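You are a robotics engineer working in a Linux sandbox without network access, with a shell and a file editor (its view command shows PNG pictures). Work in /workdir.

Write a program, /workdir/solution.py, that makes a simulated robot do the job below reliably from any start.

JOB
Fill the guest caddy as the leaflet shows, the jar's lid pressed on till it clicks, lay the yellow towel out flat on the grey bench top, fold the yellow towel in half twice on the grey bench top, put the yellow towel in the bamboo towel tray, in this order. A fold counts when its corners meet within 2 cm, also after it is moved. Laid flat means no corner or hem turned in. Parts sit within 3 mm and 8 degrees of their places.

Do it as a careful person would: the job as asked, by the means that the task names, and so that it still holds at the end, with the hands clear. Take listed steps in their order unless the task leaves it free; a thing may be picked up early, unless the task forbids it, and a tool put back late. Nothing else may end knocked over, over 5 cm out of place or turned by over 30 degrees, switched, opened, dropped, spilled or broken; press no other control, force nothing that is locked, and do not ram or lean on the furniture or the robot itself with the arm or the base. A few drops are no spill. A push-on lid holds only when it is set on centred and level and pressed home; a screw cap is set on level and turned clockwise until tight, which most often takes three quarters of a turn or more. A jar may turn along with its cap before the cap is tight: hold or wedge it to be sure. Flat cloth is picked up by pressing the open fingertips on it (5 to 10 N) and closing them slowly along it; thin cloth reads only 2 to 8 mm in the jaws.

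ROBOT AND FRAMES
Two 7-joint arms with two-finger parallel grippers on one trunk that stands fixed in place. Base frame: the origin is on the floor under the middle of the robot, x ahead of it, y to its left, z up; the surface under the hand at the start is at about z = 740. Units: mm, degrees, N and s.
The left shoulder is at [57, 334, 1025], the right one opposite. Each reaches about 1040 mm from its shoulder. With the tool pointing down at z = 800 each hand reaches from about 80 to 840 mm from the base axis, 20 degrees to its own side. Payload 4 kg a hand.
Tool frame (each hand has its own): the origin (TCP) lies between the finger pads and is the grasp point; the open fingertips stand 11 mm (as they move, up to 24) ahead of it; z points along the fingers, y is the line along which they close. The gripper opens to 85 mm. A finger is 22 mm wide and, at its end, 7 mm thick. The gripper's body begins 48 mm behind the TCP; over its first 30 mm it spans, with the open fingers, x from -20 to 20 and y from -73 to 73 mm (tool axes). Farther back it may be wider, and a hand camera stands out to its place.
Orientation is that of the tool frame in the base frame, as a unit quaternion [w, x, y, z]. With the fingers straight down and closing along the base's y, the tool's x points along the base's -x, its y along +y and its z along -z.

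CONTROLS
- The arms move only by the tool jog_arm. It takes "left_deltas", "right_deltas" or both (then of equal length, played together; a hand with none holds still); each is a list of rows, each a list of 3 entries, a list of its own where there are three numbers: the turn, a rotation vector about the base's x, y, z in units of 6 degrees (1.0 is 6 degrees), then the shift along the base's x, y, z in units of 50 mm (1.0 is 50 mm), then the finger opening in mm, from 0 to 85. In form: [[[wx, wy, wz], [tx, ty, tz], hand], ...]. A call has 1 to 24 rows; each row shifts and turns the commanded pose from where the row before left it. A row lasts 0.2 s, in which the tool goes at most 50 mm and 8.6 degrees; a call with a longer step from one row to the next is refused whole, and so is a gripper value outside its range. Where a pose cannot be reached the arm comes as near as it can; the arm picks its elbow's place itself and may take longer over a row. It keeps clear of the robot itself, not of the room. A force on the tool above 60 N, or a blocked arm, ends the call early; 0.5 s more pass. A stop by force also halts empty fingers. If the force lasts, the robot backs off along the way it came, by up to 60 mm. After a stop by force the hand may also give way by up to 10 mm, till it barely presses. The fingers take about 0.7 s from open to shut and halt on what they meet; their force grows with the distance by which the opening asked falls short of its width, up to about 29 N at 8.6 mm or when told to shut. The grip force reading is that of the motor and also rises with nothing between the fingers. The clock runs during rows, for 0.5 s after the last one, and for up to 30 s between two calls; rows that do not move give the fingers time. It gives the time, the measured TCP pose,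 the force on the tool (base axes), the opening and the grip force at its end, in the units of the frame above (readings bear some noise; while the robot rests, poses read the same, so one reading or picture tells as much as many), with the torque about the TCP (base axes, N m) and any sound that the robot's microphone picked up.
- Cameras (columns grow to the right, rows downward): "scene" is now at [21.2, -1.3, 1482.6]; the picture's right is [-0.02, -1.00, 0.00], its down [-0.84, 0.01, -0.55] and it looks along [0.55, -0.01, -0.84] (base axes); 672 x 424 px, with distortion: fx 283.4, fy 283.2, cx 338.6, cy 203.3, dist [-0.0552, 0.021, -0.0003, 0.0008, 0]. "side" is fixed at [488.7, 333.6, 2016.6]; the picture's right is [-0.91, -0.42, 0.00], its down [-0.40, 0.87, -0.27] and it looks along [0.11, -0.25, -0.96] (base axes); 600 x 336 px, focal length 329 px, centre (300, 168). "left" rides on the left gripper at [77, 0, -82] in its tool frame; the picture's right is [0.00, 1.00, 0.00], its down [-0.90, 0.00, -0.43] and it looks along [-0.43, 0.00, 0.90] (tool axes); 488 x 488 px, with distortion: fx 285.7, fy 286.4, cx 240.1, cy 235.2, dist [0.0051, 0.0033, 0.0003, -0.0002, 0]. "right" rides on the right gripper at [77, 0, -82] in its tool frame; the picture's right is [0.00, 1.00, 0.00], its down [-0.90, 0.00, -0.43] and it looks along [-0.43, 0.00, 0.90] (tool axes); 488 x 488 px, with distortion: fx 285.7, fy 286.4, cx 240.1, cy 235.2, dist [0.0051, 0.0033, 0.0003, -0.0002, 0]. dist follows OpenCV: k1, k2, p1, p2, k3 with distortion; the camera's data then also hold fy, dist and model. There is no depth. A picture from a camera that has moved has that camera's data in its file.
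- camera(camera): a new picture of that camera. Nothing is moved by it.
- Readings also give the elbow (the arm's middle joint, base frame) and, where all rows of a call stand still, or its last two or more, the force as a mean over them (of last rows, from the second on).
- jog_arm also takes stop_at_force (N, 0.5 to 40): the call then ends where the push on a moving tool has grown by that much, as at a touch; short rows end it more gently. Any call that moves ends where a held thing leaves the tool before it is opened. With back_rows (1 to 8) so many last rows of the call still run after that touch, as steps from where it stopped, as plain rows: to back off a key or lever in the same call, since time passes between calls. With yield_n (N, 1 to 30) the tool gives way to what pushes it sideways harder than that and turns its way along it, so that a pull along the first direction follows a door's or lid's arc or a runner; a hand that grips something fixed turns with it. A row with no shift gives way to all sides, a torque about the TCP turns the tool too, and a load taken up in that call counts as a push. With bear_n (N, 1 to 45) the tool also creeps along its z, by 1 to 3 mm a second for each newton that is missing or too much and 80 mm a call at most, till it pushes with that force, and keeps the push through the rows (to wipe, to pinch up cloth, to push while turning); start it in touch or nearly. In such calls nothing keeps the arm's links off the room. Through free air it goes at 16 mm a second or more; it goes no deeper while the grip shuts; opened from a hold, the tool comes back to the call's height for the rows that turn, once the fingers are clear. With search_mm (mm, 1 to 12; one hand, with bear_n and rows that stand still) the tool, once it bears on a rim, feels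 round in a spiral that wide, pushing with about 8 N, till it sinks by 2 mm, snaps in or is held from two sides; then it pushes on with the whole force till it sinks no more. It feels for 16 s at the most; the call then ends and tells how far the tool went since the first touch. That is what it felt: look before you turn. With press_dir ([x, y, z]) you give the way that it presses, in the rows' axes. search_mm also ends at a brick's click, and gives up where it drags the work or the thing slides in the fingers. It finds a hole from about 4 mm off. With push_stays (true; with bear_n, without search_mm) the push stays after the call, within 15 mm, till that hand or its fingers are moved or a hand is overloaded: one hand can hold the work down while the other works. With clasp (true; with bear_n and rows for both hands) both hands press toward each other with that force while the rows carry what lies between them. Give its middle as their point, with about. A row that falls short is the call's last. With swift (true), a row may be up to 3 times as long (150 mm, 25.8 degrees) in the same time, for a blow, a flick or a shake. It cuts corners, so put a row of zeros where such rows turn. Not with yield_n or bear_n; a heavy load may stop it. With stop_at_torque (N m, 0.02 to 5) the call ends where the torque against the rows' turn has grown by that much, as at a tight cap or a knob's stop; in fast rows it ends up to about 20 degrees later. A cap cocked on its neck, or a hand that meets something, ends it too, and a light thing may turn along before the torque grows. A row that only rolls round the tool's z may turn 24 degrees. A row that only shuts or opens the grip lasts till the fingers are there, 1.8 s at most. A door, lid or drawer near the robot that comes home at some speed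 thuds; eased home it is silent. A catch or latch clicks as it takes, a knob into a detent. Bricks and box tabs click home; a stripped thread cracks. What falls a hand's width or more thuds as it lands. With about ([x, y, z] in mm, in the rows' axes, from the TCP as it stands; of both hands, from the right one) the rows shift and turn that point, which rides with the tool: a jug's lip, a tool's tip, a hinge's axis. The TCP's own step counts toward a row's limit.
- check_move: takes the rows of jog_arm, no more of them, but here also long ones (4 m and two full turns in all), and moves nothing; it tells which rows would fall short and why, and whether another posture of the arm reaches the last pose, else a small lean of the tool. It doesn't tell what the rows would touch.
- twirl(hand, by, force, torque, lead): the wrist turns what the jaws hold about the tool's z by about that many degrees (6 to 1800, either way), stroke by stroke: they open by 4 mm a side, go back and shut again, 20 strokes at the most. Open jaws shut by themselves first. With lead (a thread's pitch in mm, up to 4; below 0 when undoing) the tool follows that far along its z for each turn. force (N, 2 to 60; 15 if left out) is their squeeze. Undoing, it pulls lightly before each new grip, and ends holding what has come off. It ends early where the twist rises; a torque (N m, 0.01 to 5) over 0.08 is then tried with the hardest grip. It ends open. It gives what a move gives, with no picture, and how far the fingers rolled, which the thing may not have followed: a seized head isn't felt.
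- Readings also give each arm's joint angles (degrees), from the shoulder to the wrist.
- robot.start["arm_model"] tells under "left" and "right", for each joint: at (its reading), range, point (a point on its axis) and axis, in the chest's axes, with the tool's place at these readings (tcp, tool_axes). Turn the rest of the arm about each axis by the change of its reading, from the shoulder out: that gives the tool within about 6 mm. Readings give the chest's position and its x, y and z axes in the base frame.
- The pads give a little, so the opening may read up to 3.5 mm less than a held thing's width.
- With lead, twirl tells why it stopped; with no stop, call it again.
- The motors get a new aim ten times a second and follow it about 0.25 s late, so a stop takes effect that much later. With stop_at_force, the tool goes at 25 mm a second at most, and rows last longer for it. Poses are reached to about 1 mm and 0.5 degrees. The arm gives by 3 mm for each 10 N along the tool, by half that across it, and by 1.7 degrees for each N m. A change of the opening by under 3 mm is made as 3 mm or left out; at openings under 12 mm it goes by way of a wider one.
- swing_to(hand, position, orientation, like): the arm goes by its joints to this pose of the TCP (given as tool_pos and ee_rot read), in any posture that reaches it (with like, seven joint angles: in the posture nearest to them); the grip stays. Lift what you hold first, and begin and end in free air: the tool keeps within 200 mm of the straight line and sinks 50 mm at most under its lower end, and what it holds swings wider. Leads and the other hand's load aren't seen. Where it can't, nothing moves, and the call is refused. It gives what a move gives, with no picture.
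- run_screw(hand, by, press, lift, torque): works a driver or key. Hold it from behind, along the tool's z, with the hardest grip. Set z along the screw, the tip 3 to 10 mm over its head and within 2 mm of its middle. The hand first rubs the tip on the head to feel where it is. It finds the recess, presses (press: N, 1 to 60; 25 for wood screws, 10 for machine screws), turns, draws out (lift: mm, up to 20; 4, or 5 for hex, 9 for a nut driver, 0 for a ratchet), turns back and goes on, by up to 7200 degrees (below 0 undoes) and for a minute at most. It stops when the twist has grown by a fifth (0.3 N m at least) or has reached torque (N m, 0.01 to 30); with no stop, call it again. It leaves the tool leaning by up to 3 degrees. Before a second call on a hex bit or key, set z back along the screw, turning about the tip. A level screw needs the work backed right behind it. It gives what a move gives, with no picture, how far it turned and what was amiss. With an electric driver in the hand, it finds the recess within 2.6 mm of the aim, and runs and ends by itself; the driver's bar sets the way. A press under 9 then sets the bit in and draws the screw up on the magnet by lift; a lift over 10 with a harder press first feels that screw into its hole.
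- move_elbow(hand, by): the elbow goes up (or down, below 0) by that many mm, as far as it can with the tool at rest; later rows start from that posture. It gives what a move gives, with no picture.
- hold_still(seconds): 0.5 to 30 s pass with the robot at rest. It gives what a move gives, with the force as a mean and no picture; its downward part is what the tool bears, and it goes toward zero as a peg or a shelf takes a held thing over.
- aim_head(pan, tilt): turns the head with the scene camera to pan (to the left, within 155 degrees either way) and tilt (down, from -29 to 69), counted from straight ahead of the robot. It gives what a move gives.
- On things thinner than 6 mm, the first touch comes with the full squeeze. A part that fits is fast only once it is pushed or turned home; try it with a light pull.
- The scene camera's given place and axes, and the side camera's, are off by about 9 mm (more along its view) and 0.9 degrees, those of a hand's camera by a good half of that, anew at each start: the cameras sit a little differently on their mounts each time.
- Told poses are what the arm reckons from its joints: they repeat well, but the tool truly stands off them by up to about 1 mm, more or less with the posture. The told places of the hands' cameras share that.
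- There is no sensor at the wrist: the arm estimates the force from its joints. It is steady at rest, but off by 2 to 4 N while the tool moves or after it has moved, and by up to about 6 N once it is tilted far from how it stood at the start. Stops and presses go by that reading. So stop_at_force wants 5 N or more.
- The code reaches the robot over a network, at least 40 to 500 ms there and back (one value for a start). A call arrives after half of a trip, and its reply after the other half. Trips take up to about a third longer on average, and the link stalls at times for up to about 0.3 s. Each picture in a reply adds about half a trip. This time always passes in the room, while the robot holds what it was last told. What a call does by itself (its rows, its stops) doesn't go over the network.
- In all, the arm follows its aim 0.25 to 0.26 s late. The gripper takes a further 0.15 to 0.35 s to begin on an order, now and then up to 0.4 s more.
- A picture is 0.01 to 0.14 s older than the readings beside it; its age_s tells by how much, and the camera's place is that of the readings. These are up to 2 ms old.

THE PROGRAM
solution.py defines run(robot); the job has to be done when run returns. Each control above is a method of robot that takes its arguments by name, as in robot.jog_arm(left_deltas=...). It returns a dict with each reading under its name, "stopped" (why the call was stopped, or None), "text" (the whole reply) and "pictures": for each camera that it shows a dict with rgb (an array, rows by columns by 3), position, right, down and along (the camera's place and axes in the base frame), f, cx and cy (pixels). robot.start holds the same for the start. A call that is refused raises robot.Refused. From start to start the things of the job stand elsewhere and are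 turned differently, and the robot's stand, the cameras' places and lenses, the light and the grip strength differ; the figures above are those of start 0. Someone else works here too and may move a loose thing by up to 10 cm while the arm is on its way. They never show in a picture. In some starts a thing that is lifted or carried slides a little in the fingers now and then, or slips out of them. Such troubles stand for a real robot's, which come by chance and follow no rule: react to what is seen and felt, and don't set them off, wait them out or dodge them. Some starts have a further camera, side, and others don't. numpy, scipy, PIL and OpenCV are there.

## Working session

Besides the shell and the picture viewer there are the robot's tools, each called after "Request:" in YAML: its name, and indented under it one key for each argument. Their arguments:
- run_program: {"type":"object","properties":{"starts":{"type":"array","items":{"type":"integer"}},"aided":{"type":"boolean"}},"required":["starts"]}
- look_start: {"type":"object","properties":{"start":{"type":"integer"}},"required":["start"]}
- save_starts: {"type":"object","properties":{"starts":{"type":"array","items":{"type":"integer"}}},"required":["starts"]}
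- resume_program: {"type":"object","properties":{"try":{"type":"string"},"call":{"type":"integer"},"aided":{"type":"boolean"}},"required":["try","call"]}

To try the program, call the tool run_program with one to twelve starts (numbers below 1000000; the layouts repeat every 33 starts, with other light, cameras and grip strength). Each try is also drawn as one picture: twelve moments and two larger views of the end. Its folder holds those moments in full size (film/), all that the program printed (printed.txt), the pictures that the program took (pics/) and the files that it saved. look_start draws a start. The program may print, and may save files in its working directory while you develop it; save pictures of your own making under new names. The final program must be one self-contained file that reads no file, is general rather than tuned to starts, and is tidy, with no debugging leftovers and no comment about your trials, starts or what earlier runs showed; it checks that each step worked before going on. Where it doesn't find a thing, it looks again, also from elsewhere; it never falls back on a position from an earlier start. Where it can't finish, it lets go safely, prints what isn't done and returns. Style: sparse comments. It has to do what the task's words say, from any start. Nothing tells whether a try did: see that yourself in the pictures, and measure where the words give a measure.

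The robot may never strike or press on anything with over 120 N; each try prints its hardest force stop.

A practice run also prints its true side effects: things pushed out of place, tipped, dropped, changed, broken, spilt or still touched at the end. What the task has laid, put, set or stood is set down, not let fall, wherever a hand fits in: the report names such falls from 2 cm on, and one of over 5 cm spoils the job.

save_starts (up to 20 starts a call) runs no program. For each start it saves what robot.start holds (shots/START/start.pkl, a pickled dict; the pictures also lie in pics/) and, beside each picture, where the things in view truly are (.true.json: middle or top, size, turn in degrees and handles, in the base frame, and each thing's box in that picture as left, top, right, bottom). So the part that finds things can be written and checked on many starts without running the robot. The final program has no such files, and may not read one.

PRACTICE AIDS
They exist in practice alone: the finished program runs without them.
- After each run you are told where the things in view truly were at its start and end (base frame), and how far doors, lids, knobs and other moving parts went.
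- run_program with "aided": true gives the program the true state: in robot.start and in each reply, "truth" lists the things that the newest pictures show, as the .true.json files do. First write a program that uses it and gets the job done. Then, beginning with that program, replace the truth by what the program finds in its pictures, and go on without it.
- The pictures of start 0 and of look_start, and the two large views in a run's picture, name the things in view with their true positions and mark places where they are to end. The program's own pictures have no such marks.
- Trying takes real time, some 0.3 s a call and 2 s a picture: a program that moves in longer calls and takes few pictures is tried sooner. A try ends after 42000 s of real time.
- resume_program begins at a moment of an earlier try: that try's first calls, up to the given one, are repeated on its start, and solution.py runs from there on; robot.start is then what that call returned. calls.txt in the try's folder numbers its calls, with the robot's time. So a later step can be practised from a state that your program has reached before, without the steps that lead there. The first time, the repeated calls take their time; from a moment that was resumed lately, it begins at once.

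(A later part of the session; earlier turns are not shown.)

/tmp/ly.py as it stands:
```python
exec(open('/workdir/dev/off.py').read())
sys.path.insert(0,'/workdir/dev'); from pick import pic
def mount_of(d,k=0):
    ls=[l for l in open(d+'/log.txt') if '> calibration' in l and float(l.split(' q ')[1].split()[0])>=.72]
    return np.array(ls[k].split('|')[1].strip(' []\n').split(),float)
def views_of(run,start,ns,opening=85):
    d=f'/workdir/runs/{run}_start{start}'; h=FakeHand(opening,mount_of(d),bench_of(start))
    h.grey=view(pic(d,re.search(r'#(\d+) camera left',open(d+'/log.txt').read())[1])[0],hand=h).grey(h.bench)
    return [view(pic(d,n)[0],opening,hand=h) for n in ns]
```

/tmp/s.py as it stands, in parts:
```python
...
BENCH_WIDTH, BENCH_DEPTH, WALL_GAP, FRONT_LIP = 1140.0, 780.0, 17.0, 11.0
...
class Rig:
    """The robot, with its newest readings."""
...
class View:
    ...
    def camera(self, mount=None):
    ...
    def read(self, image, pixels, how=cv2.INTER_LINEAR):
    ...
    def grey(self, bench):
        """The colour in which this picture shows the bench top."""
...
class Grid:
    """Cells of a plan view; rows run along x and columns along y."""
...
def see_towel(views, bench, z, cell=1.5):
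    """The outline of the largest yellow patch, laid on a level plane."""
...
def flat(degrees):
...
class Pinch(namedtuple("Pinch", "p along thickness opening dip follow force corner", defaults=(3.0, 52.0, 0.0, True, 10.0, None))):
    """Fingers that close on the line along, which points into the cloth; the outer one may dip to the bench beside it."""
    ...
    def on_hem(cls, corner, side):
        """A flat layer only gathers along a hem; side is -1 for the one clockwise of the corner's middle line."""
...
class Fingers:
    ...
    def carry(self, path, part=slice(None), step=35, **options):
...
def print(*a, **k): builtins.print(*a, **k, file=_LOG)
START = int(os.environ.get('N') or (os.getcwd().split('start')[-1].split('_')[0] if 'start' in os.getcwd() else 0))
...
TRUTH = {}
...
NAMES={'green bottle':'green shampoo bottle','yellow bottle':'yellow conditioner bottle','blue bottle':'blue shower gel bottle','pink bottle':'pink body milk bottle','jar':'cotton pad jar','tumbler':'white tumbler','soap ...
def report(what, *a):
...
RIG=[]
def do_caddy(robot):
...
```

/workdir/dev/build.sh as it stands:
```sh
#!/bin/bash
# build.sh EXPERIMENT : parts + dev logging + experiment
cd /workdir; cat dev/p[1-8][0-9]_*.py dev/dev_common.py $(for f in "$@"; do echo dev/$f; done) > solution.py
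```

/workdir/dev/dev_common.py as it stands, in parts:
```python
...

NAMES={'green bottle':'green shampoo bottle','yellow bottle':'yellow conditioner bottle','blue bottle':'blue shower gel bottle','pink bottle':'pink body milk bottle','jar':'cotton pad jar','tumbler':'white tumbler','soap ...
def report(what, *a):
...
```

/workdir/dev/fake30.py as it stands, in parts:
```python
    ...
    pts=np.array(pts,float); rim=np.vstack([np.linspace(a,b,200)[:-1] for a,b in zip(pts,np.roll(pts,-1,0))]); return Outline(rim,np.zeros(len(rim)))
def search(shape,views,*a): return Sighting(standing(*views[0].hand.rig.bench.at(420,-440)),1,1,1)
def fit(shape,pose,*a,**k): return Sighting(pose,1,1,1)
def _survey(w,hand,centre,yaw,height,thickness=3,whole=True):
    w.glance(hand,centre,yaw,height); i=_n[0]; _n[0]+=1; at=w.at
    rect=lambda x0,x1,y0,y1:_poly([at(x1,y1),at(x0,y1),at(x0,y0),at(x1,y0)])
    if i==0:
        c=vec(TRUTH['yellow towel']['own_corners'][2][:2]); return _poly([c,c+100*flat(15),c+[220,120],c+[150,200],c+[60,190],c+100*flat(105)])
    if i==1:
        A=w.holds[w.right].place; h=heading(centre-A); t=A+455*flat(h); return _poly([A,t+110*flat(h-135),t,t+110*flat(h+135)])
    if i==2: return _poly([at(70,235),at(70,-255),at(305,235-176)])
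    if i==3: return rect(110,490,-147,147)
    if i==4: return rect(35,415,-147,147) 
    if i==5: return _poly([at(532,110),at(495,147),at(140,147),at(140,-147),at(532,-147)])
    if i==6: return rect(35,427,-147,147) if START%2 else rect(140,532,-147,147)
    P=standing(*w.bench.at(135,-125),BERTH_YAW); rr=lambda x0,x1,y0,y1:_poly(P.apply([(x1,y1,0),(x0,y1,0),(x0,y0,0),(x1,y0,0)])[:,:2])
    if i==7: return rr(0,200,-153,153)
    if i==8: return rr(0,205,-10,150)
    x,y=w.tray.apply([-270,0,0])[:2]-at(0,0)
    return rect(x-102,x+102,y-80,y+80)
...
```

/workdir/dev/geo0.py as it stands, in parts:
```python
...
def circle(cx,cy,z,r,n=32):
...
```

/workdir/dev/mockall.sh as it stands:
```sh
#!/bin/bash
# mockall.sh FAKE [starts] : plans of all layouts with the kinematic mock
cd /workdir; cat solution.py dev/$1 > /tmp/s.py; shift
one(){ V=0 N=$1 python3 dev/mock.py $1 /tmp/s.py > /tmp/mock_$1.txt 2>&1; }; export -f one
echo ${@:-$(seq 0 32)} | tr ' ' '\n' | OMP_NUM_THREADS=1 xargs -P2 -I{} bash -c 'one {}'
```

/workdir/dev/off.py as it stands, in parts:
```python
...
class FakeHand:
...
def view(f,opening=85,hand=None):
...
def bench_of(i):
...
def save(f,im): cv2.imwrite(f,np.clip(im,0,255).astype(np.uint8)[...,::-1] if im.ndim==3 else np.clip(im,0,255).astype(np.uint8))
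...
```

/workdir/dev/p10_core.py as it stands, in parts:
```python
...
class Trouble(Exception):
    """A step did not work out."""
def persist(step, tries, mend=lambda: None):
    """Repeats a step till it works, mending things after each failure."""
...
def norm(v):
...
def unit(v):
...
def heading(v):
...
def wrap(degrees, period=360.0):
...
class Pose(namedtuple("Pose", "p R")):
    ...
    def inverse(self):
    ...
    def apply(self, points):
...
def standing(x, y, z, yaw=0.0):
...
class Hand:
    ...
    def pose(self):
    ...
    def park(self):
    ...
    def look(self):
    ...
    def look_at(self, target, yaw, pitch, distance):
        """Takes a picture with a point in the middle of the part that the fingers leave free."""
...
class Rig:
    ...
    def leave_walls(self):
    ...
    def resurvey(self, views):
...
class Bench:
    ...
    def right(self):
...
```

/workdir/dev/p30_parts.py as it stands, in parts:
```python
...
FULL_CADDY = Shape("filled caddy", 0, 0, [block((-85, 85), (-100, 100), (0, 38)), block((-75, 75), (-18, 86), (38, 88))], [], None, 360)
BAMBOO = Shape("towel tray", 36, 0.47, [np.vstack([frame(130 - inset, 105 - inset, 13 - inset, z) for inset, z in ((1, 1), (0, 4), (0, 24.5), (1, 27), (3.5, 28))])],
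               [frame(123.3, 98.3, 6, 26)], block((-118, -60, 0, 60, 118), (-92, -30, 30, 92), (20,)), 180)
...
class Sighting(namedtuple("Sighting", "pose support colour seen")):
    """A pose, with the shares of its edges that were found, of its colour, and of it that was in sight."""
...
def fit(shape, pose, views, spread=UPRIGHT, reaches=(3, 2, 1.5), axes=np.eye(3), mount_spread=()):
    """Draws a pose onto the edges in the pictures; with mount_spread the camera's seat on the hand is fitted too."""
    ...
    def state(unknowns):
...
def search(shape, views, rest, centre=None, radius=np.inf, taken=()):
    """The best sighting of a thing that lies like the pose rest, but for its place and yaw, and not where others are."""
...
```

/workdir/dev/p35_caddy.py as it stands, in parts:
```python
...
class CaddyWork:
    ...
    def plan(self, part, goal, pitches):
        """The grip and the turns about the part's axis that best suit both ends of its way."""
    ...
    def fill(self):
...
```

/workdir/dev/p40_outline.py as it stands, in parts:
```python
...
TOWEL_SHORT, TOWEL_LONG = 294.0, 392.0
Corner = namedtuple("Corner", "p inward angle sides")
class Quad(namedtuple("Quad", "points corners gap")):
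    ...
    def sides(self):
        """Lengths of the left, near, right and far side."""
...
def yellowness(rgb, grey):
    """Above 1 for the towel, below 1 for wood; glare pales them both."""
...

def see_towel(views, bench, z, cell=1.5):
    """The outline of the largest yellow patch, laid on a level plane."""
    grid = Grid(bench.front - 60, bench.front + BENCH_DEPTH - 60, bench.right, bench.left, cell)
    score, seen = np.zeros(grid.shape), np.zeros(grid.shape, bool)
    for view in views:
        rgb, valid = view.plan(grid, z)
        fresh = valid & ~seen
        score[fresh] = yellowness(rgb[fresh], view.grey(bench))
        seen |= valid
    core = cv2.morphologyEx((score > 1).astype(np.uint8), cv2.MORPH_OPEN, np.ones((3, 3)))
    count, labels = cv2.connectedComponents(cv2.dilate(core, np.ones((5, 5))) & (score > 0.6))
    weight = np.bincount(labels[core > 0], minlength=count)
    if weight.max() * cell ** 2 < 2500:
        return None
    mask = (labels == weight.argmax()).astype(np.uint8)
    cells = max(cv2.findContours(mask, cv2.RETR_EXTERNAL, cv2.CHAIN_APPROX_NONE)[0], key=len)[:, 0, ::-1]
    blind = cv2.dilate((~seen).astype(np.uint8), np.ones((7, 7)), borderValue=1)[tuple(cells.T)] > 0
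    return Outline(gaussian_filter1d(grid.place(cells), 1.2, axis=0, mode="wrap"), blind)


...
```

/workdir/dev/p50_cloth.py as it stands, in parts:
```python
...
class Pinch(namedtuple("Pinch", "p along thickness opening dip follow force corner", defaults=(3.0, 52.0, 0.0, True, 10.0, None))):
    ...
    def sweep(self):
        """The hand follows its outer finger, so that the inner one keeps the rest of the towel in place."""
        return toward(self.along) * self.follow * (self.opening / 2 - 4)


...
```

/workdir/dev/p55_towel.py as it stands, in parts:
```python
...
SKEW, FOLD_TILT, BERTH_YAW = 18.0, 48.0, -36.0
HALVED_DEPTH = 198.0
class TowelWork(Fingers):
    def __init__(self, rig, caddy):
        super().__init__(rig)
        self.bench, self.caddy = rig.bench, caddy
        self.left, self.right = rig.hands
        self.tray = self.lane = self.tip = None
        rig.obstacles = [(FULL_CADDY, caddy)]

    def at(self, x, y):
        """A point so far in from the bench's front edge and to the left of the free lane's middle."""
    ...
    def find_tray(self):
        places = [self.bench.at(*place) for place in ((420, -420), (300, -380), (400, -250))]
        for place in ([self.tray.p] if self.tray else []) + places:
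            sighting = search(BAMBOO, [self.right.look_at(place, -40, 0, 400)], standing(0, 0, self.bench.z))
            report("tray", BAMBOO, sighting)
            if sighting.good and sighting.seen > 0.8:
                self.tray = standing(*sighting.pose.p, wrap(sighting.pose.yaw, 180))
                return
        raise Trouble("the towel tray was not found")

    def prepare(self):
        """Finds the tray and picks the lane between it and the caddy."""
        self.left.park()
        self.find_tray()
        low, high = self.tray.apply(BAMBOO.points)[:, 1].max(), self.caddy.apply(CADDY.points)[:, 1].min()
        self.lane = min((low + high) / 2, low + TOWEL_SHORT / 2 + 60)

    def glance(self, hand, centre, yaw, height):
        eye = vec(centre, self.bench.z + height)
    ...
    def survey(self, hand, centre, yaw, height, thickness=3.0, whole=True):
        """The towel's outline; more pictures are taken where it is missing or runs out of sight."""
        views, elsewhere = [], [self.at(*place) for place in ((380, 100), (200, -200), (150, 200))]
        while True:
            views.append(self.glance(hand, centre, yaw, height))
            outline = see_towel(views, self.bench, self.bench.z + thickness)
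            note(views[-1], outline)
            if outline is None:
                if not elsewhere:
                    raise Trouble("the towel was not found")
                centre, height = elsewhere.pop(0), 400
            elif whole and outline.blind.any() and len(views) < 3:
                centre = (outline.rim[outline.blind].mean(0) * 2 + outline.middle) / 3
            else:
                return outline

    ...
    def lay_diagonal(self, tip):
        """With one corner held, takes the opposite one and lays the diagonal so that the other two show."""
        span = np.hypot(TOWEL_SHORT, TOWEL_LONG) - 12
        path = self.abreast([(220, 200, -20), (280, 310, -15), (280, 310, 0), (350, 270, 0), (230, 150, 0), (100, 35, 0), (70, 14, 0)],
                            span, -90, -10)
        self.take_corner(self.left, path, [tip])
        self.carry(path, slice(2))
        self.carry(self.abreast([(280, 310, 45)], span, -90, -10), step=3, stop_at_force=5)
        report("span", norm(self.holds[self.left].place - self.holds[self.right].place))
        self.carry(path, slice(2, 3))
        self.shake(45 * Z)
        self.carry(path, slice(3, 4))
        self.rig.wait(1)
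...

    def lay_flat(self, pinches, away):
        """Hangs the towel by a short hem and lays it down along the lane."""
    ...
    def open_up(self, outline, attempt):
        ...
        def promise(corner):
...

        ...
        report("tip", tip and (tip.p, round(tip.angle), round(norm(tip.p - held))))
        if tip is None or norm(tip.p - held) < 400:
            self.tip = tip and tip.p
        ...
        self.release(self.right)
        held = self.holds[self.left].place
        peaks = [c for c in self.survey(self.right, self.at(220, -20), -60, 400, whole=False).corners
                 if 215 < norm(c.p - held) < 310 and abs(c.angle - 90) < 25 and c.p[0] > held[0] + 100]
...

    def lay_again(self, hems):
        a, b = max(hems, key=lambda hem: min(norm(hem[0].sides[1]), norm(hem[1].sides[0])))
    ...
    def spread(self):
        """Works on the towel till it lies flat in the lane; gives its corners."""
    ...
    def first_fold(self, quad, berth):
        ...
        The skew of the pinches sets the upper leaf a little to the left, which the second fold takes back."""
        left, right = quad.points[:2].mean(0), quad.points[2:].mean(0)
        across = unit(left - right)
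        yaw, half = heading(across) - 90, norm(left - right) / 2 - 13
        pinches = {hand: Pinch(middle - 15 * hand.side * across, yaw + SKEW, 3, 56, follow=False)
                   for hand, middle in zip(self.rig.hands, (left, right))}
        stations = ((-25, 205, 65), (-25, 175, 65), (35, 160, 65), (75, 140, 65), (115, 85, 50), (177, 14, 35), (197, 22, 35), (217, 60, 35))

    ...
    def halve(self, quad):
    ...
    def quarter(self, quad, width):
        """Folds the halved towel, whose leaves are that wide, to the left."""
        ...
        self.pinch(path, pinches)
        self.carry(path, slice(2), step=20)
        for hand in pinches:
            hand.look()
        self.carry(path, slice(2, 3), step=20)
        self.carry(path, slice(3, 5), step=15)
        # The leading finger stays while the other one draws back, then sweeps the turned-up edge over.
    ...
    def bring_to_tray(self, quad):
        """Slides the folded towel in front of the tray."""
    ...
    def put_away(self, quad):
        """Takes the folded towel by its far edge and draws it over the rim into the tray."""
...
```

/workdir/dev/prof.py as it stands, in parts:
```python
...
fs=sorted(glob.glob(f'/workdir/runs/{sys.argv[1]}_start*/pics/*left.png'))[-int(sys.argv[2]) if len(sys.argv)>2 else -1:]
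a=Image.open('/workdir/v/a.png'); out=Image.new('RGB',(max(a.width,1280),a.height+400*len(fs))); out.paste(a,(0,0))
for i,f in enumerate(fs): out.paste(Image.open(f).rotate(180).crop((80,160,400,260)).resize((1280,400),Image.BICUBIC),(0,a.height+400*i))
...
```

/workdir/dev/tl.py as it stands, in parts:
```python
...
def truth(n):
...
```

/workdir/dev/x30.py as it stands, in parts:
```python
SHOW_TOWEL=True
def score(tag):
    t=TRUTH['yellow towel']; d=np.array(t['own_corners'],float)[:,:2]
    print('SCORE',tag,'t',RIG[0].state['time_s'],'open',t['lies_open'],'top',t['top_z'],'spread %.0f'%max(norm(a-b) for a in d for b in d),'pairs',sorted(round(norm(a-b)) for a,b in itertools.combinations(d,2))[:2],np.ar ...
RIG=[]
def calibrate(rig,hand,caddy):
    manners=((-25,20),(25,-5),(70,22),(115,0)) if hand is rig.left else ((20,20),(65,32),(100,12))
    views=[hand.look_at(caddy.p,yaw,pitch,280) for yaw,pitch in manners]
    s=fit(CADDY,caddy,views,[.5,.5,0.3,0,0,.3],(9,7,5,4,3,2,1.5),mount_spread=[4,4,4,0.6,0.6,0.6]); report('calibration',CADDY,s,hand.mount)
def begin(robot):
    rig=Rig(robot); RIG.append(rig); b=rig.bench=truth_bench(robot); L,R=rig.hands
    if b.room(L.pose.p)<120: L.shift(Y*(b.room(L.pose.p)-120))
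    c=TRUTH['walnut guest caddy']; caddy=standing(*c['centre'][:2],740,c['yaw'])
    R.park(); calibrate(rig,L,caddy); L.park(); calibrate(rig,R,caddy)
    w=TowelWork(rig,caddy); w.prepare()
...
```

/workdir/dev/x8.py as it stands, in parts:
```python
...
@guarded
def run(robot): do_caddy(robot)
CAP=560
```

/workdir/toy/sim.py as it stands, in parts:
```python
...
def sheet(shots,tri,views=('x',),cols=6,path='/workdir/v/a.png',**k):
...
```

```bash
cd /workdir; for d in runs/047_start*; do echo -n "${d#*start}: "; grep -E "Trouble|SCORE|peaks" $d/log.txt | sed -e 's/  > //' -e 's/array//g' -e 's/open.*spread/sp/' -e 's/pairs.*//' -e 's/Trouble//' -e 's/SCORE //' -e 's/the towel //' | cut -c1-45 | tr '\n' ';' | cut -c1-420; echo; done; grep -B3 "peaks \[\]" runs/047_start*/log.txt | grep -oE "start[0-9]+/log.txt-#[0-9]+ camera right"
```

```text
67: peaks []; no third corner showed;peaks [([ 211.9, -120.8])];flat t 337.3 sp 498 ;fold1 t 390.9 sp 302 ;fold2 t 439.5 sp 37 ;slid t 465.5 sp 38 ;tray t 489.5 sp 34 ;

69:  was not held by a corner; was not held by a corner;peaks [([ 211.5, -105.1])];flat t 335.3 sp 495 ;fold1 t 371.4 sp 308 ;fold2 t 413.9 sp 44 ;slid t 432.1 sp 48 ;tray t 453.8 sp 47 ;

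71: peaks []; no third corner showed;peaks []; no third corner showed;peaks [([ 217.5, -152.1])];flat t 369.9 sp 496 ;fold1 t 419.2 sp 303 ;fold2 t 458.7 sp 13 ;slid t 482.5 sp 14 ;tray t 503.8 sp 16 ;

78: peaks [([ 198.8, -177. ])]; cannot be taken there;peaks []; no third corner showed; was not held by a corner; was not held by a corner;peaks [([ 173.7, -215.5]), ([ 210.5, -154.5]);

80: peaks [([ 223.4, -138. ])];flat t 194.4 sp 499 ;fold1 t 236.9 sp 300 ;fold2 t 276.1 sp 35 ;slid t 295.2 sp 35 ;tray t 318.0 sp 31 ;

82: peaks []; no third corner showed;peaks [([ 222.9, -140.8])];flat t 282.0 sp 497 ;fold1 t 320.8 sp 302 ;fold2 t 358.6 sp 26 ;slid t 378.4 sp 27 ;tray t 401.8 sp 29 ;

83: peaks [([ 202.6, -117.5])];peaks [([213. , -96.9])];flat t 319.1 sp 497 ;fold1 t 370.8 sp 301 ;fold2 t 418.3 sp 15 ;slid t 436.4 sp 15 ;tray t 457.9 sp 16 ;

87: peaks [([ 210.3, -146.4])];flat t 203.9 sp 499 ;fold1 t 261.4 sp 302 ;fold2 t 303.4 sp 41 ;slid t 328.1 sp 41 ;tray t 351.6 sp 38 ;

90: peaks [([ 226.6, -144.5])];flat t 265.2 sp 492 ;fold1 t 339.1 sp 298 ;fold2 t 381.7 sp 103 ;slid t 407.6 sp 106 ;tray t 433.2 sp 110 ;

94: peaks [([ 228.3, -139.6])];flat t 204.1 sp 494 ;fold1 t 253.6 sp 300 ;fold2 t 296.2 sp 36 ;slid t 321.4 sp 37 ;tray t 343.8 sp 38 ;

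96:  was not held by a corner;peaks [([ 183.9, -130.4])];flat t 348.8 sp 491 ;fold1 t 407.1 sp 297 ;fold2 t 450.3 sp 28 ;slid t 472.5 sp 29 ;tray t 499.5 sp 27 ;

98: peaks []; no third corner showed;peaks []; no third corner showed;peaks []; no third corner showed;peaks []; no third corner showed;peaks []; no third corner showed;

start67/log.txt-#48 camera right
start71/log.txt-#48 camera right
start71/log.txt-#82 camera right
start78/log.txt-#101 camera right
start82/log.txt-#48 camera right
start98/log.txt-#50 camera right
start98/log.txt-#83 camera right
start98/log.txt-#115 camera right
start98/log.txt-#147 camera right
start98/log.txt-#181 camera right
```

```bash
cd /workdir; cat > /tmp/t.py <<'E'
exec(open('/tmp/ly.py').read())
ims=[]
for st,n in ((67,48),(71,48),(71,82),(78,101),(82,48),(98,50),(98,83),(98,115)):
    d=f'/workdir/runs/047_start{st}'; b=bench_of(st); h=FakeHand(85,mount_of(d,1),b); f,l=pic(d,n); v=view(f,hand=h); o=see_towel([v],b,743)
    tc=[np.array(c[:2],float) for c in eval(l.split(' ',3)[3])[0].join(['','']) and eval(eval(l.split(' ',3)[3])[0])]
    lo,hi=(b.front-10,b.middle-450),(b.front+400,b.middle+220)
    g=Grid(lo[0],hi[0],lo[1],hi[1],1/.62); im=np.ascontiguousarray(np.clip(v.plan(g,743)[0],0,255).astype(np.uint8)[::-1,::-1])
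    px=lambda p:(int((hi[1]-p[1])*.62),int((hi[0]-p[0])*.62))
    for p in o.rim[::4]: cv2.circle(im,px(p),0,(0,0,0),-1)
    for c in o.corners: cv2.putText(im,'%d'%c.angle,px(c.p),0,.4,(255,0,0))
    for p in tc: cv2.circle(im,px(p),3,(0,0,255),1)
    cv2.putText(im,f'{st} {n}',(2,12),0,.45,(255,0,0)); ims.append(im)
save('/workdir/v/a.png',sheet(ims,4))
E
python3 /tmp/t.py
```

```text
(no output)
```

View /workdir/v/a.png

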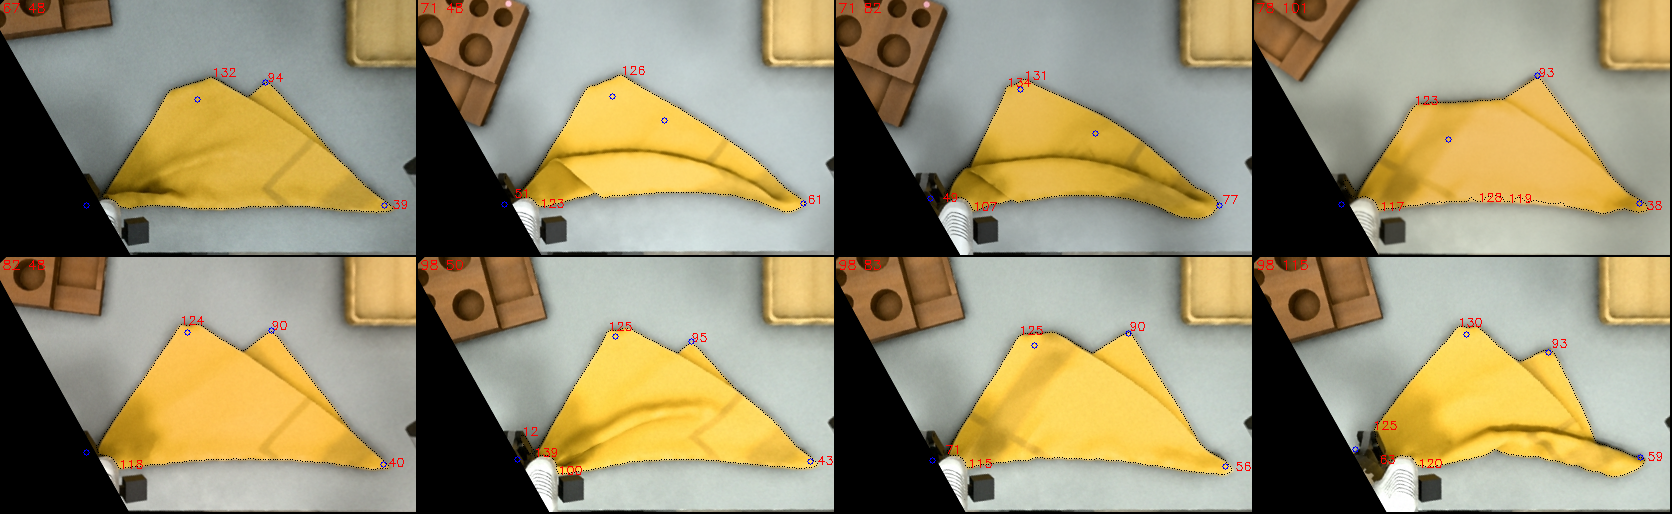

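```bash
cd /workdir; python3 - <<'E'
p='dev/p40_outline.py'; s=open(p).read()
old=s[s.index("def see_towel("):s.index("    if weight.max() * cell")]
new='''def see_towel(views, bench, z, wooden, cell=1.5):
    """The outline of the largest yellow patch, laid on a level plane; near wooden things it has to be more yellow."""
    grid = Grid(bench.front - 60, bench.front + BENCH_DEPTH - 60, bench.right, bench.left, cell)
    score, seen = np.zeros(grid.shape), np.zeros(grid.shape, bool)
    doubtful = np.uint8(grid.points(z)[..., 0] < bench.front + 5)
    for view in views:
        rgb, valid = view.plan(grid, z)
        fresh = valid & ~seen
        score[fresh] = yellowness(rgb[fresh], view.grey(bench))
        seen |= valid
        eye = view.camera().p
        for points in wooden:
            shadow = eye + (points - eye) * (z - eye[2]) / (points[:, 2:] - eye[2])
            hull = cv2.convexHull(np.int32((shadow[:, :2] - grid.origin)[:, ::-1] / cell))
            cv2.polylines(cv2.fillPoly(doubtful, [hull], 1), [hull], True, 1, round(30 / cell))
    core = cv2.morphologyEx(np.uint8(score > 0.65 + 0.35 * doubtful), cv2.MORPH_OPEN, np.ones((3, 3)))
    count, labels = cv2.connectedComponents(cv2.dilate(core, np.ones((5, 5))) & (score > 0.6))
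    weight = np.bincount(labels[(core > 0) & (score > 1)], minlength=count)
'''
s=s.replace(old,new); open(p,'w').write(s)

p='dev/p55_towel.py'; s=open(p).read()
s=s.replace('''        self.bench, self.caddy = rig.bench, caddy
        self.left, self.right = rig.hands
        self.tray = self.lane = self.tip = None
        rig.obstacles = [(FULL_CADDY, caddy)]
''','''        self.caddy, (self.left, self.right) = caddy, rig.hands
        self.tray = self.lane = self.tip = None
        rig.obstacles = [(FULL_CADDY, caddy)]

    @property
    def bench(self):
        return self.rig.bench
''')
s=s.replace('''            sighting = search(BAMBOO, [self.right.look_at(place, -40, 0, 400)], standing(0, 0, self.bench.z))
''','''            view = self.right.look_at(place, -40, 0, 400)
            sighting = search(BAMBOO, [view], standing(0, 0, self.bench.z))
''')
s=s.replace('''wrap(sighting.pose.yaw, 180))
                return
''','''wrap(sighting.pose.yaw, 180))
                return view
''')
s=s.replace('''        self.left.park()
        self.find_tray()
        low, high''','''        self.left.park()
        view = self.find_tray()
        low, high''')
s=s.replace('''        self.lane = min((low + high) / 2, low + TOWEL_SHORT / 2 + 60)
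''','''        self.lane = min((low + high) / 2, low + TOWEL_SHORT / 2 + 60)
        self.rig.resurvey([view, self.glance(self.right, self.at(280, 15), -90, 470)])
''')
s=s.replace('''            outline = see_towel(views, self.bench, self.bench.z + thickness)
''','''            outline = see_towel(views, self.bench, self.bench.z + thickness, [self.tray.apply(BAMBOO.points), self.caddy.apply(FULL_CADDY.points)])
''')
s=s.replace('''[(220, 200, -20), (280, 310, -15), (280, 310, 0), (350, 270, 0), (230, 150, 0), (100, 35, 0), (70, 14, 0)],
                            span, -90, -10)''','''[(220, 200, -20), (280, 310, -15), (280, 310, 0), (440, 270, 0), (400, 205, 0), (300, 170, 0),
                             (230, 150, 0), (100, 35, 0), (70, 14, 0)], span, -90, -20)''')
s=s.replace("span, -90, -10), step=3","span, -90, -20), step=3")
s=s.replace("norm(tip.p - held) < 400","norm(tip.p - held) < 380")
old=s[s.index("        held = self.holds[self.left].place\n"):s.index("    def lay_again(")]
new='''        outline = self.survey(self.right, self.at(220, -20), -60, 400, whole=False)
        self.lay_flat({self.right: self.on_peak(outline, self.holds[self.left].place)}, away=True)

    @staticmethod
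    def on_peak(outline, held):
        """The pinch for the other end of the short hem that is held, whose tip may be tucked under."""
        peaks = [c for c in outline.corners if 215 < norm(c.p - held) < 310 and abs(c.angle - 90) < 25 and c.p[0] > held[0] + 100]
        report("peaks", [c.p - held for c in peaks])
        if peaks:
            return Pinch.on_hem(max(peaks, key=lambda c: c.p[1]), 1)
        rim = outline.rim[(np.abs(np.linalg.norm(outline.rim - held, axis=1) - 255) < 65) & (outline.rim[:, 0] > held[0] + 100)]
        if not len(rim):
            raise Trouble("no third corner showed")
        tip = rim[(rim @ flat(15)).argmax()]
        blunt = Corner(tip, heading(held - tip) + 45, 90, None)
        tucked = np.clip(275 - norm(tip - held), 0, 50)
        report("blunt", tip - held)
        return Pinch.on_hem(blunt, 1)._replace(corner=blunt._replace(p=tip + tucked * unit(tip - held)))

'''
s=s.replace(old,new)
s=s.replace('''        left, right = quad.points[:2].mean(0), quad.points[2:].mean(0)
        across = unit(left - right)
        yaw, half = heading(across) - 90, norm(left - right) / 2 - 13
        pinches = {hand: Pinch(middle - 15 * hand.side * across, yaw + SKEW, 3, 56, follow=False)
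                   for hand, middle in zip(self.rig.hands, (left, right))}
''','''        left, right = quad.points[:2].mean(0), quad.points[2:].mean(0)
        across = unit(left - right)
        yaw, half = heading(across) - 90, norm(left - right) / 2 - 13
        pinches = {hand: Pinch(middle - 15 * hand.side * across, yaw + SKEW, 3, 56, follow=False)
                   for hand, middle in zip(self.rig.hands, (left - 7 * flat(yaw), right))}
''')
s=s.replace('''        self.carry(path, slice(2), step=20)
        for hand in pinches:
            hand.look()
        self.carry(path, slice(2, 3), step=20)
''','''        self.carry(path, slice(2), step=20)
        self.carry(path, slice(2, 3), step=20)
''')
s+='''
    def in_tray(self):
        """How far the towel reaches beyond the inside of the tray."""
        self.tray = self.sight_tray(self.glance(self.right, self.tray.p[:2], -40, 300))
        outline = self.survey(self.right, self.tray.p[:2], -40, 300, 18)
        local = self.tray.inverse().apply(np.c_[outline.rim, np.full(len(outline.rim), self.bench.z)])[:, :2]
        report("in tray", local.min(0), local.max(0))
        return (np.abs(local) - BAMBOO.size[:2]).max()

    def sight_tray(self, view):
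        sighting = fit(BAMBOO, self.tray, [view], [10, 10, 0, 0, 0, 4], (16, 12, 9, 6, 4, 3, 2, 1.5))
        report("tray", BAMBOO, sighting)
        return sighting.pose if sighting.support > 0.5 else self.tray

    def fold(self):
        quad = self.spread()
        score("flat")
        halved = self.halve(quad)
        show("fold1", halved)
        if np.abs(halved.sides - [HALVED_DEPTH, TOWEL_SHORT] * 2).max() > 45:
            raise Trouble("the first fold went wrong")
        folded = self.quarter(halved, quad.sides[1::2].mean())
        show("fold2", folded)
        if np.abs(folded.sides - [HALVED_DEPTH, TOWEL_SHORT / 2] * 2).max() > 45:
            raise Trouble("the second fold went wrong")
        return folded

    def finish(self):
        persist(self.prepare, 2)
        folded = persist(self.fold, 3, self.let_go)
        self.find_tray()
        quad = self.bring_to_tray(folded)
        show("slid", quad)
        self.put_away(quad)
        beyond = self.in_tray()
        score("tray")
        if beyond > 0:
            raise Trouble("the towel is not all in the tray")
'''
open(p,'w').write(s)

open('dev/p90_main.py','w').write('''

def run(robot):
    rig = Rig(robot)
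    rig.leave_walls()
    caddy = CaddyWork(rig)
    caddy.fill()
    TowelWork(rig, caddy.caddy).finish()
''')
open('dev/x40.py','w').write('''SHOW_TOWEL=True
def score(tag):
    t=TRUTH['yellow towel']; d=np.array(t['own_corners'],float)[:,:2]
    print('SCORE',tag,'t',RIG[0].state['time_s'],'open',t['lies_open'],'top',t['top_z'],'spread %.0f'%max(norm(a-b) for a in d for b in d),'pairs',sorted(round(norm(a-b)) for a,b in itertools.combinations(d,2))[:2],np.array(t['own_corners']).astype(int).tolist())
def show(tag,q): report(tag,q.points.round().astype(int).tolist(),q.sides.round(),round(min(q.gap,999))); score(tag)
def towel_only(robot):
    rig=Rig(robot); RIG.append(rig); rig.leave_walls(); w=CaddyWork(rig); persist(w.calibrate,3); return w
@guarded
def run(robot):
    w=do_caddy(robot) if FULL(START) else towel_only(robot)
    TowelWork(w.rig,w.caddy).finish()
FULL=lambda s: True
CAP=1000
''')
E
cat > /tmp/t.py <<'E'
exec(open('/tmp/ly.py').read())
ims=[]
for st in (90,96,82):
    d=f'/workdir/runs/047_start{st}'; log=open(d+'/log.txt').read(); T=truth(st)
    c=T[NAMES['caddy']]; t=T['bamboo towel tray']; wood=[standing(*c['centre'][:2],740,c['yaw']).apply(FULL_CADDY.points),standing(*t['centre'][:2],740,t['yaw']).apply(BAMBOO.points)]
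    for tag in ('SCORE flat','SCORE fold1','SCORE fold2','SCORE tray'):
        n=re.findall(r'#(\d+) camera right',log[:log.index(tag)])[-1]
        b=bench_of(st); h=FakeHand(85,mount_of(d,1),b); f,l=pic(d,n); v=view(f,hand=h); o=see_towel([v],b,747,wood)
        lo,hi=o.rim.min(0)-50,o.rim.max(0)+50; s=250/max(hi-lo)
        g=Grid(lo[0],hi[0],lo[1],hi[1],1/s); im=np.ascontiguousarray(np.clip(v.plan(g,747)[0],0,255).astype(np.uint8)[::-1,::-1])
        px=lambda p:(int((hi[1]-p[1])*s),int((hi[0]-p[0])*s))
        for p in o.rim[::4]: cv2.circle(im,px(p),0,(0,0,255),-1)
        ims.append(im)
save('/workdir/v/a.png',sheet(ims,6))
E
python3 /tmp/t.py
```

```text
Traceback (most recent call last):
  File "/tmp/t.py", line 5, in <module>
    c=T[NAMES['caddy']]; t=T['bamboo towel tray']; wood=[standing(*c['centre'][:2],740,c['yaw']).apply(FULL_CADDY.points),standing(*t['centre'][:2],740,t['yaw']).apply(BAMBOO.points)]
                                                                                                                                    ~^^^^^^^^^^
KeyError: 'centre'
```

View /workdir/v/a.png

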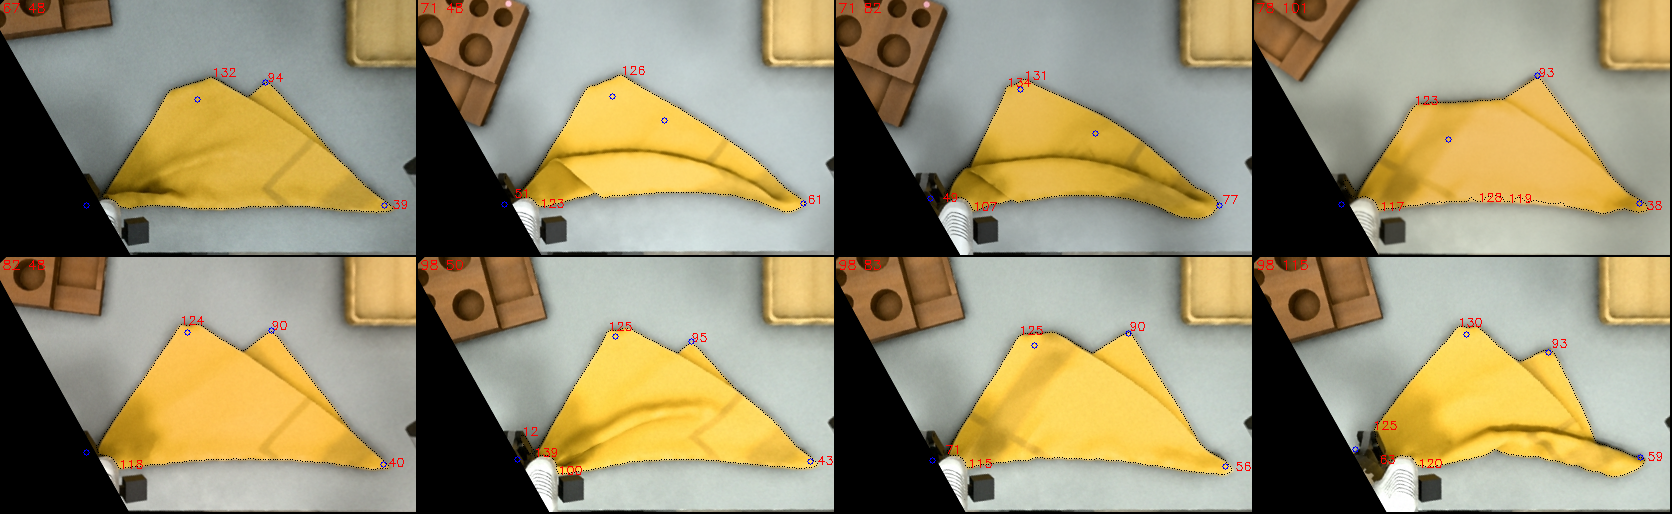

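```bash
cd /workdir; sed -i "s/t\['centre'\]\[:2\],740,t\['yaw'\]/t['top'][:2],740,t['yaw']/" /tmp/t.py; python3 /tmp/t.py && cp v/a.png v/b.png
```

```text
(no output)
```

View /workdir/v/b.png

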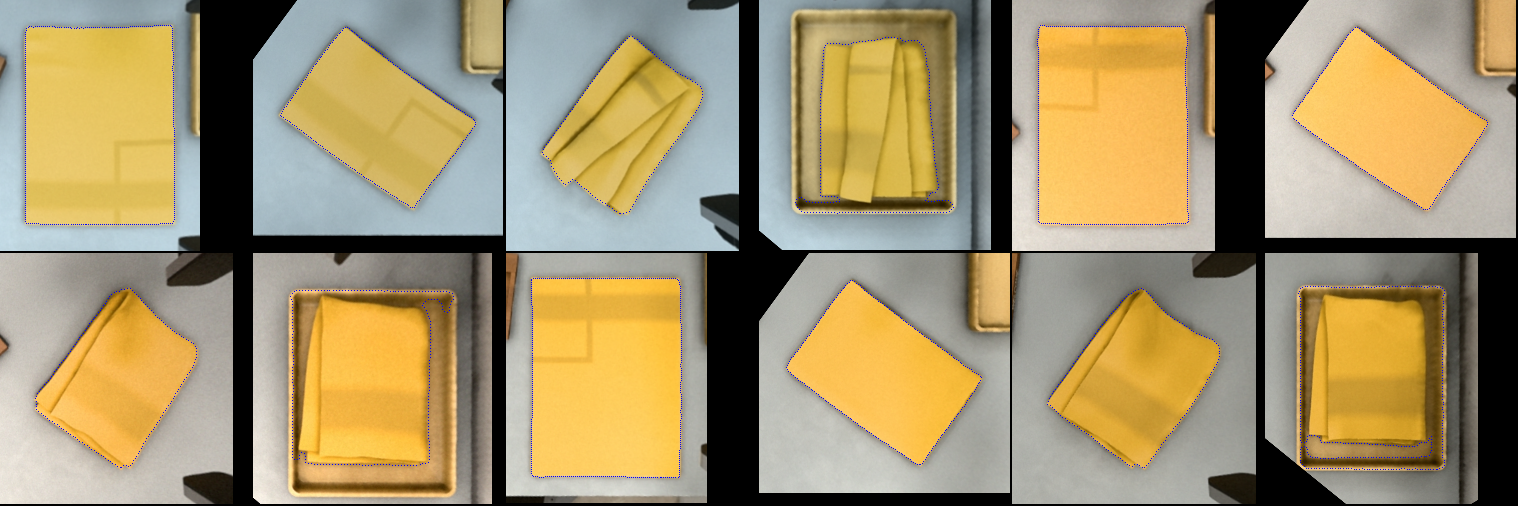

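```bash
cd /workdir; python3 - <<'E'
p='dev/p55_towel.py'; s=open(p).read()
s=s.replace("-40, 300, 18)","-40, 300, 26)").replace("if beyond > 0:","if beyond > 8:").replace('"""How far the towel reaches beyond the inside of the tray."""','"""How far the towel reaches out over the rim of the tray."""')
open(p,'w').write(s)
a=open('dev/fake8.py').read(); b=open('dev/fake30.py').read()
b=b.replace("def search(shape,views,*a): return Sighting(standing(*views[0].hand.rig.bench.at(420,-440)),1,1,1)","_s8=search\ndef search(shape,views,*a,**k): return Sighting(standing(*views[0].hand.rig.bench.at(420,-440)),1,1,1) if shape is BAMBOO else _s8(shape,views,*a,**k)")
b=b.replace("    x,y=w.tray.apply([-270,0,0])","    x,y=w.tray.apply([-270*(i==9),0,0])")
open('dev/fake40.py','w').write(a+b)
E
dev/build.sh x8.py x40.py; sed -i 's/^DROPS={.*/DROPS={}/' dev/x8.py; dev/build.sh x8.py x40.py; time dev/mockall.sh fake40.py 7 16 17 32; for n in 7 16 17 32; do echo $n; grep -E "LIMIT|ARMS|Error|Trouble|GAVE|None|SCORE tray" /tmp/mock_$n.txt | cut -c1-150 | head; grep "> plan" /tmp/mock_$n.txt | tail -9 | awk '{printf "%s ",$3}'; echo; done
```

```text
7
  > tray towel tray [ 630. -450.  754.] yaw 0.0 q 1.00 1.00 1.00 err [0. 0. 8.] tilt None |
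  > tray towel tray [ 630. -450.  754.] yaw 0.0 q 1.00 1.00 1.00 err [0. 0. 8.] tilt None |
  > tray towel tray [ 630. -450.  754.] yaw 0.0 q 1.00 1.00 1.00 err [0. 0. 8.] tilt None |
SCORE tray t 0.0 open 0.26 top 810.0 spread 246 pairs [68, 122] [[710, -19, 752], [660, -134, 752], [640, -254, 747], [772, -46, 780]]
2.0 1.3 2.9 1.5 1.9 1.5 2.5 0.4 0.5 
16
  > tray towel tray [ 680. -550.  754.] yaw 0.0 q 1.00 1.00 1.00 err [0. 0. 8.] tilt None |
  > tray towel tray [ 680. -550.  754.] yaw 0.0 q 1.00 1.00 1.00 err [0. 0. 8.] tilt None |
  > tray towel tray [ 680. -550.  754.] yaw 0.0 q 1.00 1.00 1.00 err [0. 0. 8.] tilt None |
SCORE tray t 0.0 open 0.26 top 799.0 spread 262 pairs [104, 128] [[676, -97, 746], [591, -193, 759], [571, -324, 746], [766, -149, 763]]
0.7 1.1 3.1 0.2 2.1 0.7 5.3 0.0 0.0 
17
  > tray towel tray [ 630. -550.  754.] yaw 0.0 q 1.00 1.00 1.00 err [0. 0. 8.] tilt None |
  > tray towel tray [ 630. -550.  754.] yaw 0.0 q 1.00 1.00 1.00 err [0. 0. 8.] tilt None |
  > tray towel tray [ 630. -550.  754.] yaw 0.0 q 1.00 1.00 1.00 err [0. 0. 8.] tilt None |
SCORE tray t 0.0 open 0.25 top 805.0 spread 254 pairs [55, 128] [[589, -106, 745], [543, -225, 748], [525, -352, 748], [639, -129, 785]]
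2.0 1.1 3.2 1.5 3.6 2.1 5.7 0.3 0.0 
32
  > tray towel tray [ 630. -350.  754.] yaw 0.0 q 1.00 1.00 1.00 err [0. 0. 8.] tilt None |
  > tray towel tray [ 630. -350.  754.] yaw 0.0 q 1.00 1.00 1.00 err [0. 0. 8.] tilt None |
  > tray towel tray [ 630. -350.  754.] yaw 0.0 q 1.00 1.00 1.00 err [0. 0. 8.] tilt None |
SCORE tray t 0.0 open 0.25 top 805.0 spread 251 pairs [92, 119] [[642, 108, 743], [565, 6, 752], [513, -101, 745], [714, 50, 767]]
2.2 3.0 2.6 1.5 2.5 1.7 1.7 0.4 1.5 
real	1m19.752s
user	2m27.100s
sys	0m0.355s
```

```bash
cd /workdir; cat > dev/x41.py <<'E'
DROPS={139:('green bottle',.5),162:('blue bottle',.95)}
@guarded
def run(robot):
    global CAP
    if START in DROPS:
        CAP=700; return do_caddy(robot)
    w=towel_only(robot); TowelWork(w.rig,w.caddy).finish()
CAP=450
E
dev/build.sh x8.py x40.py x41.py
```

```text
(no output)
```

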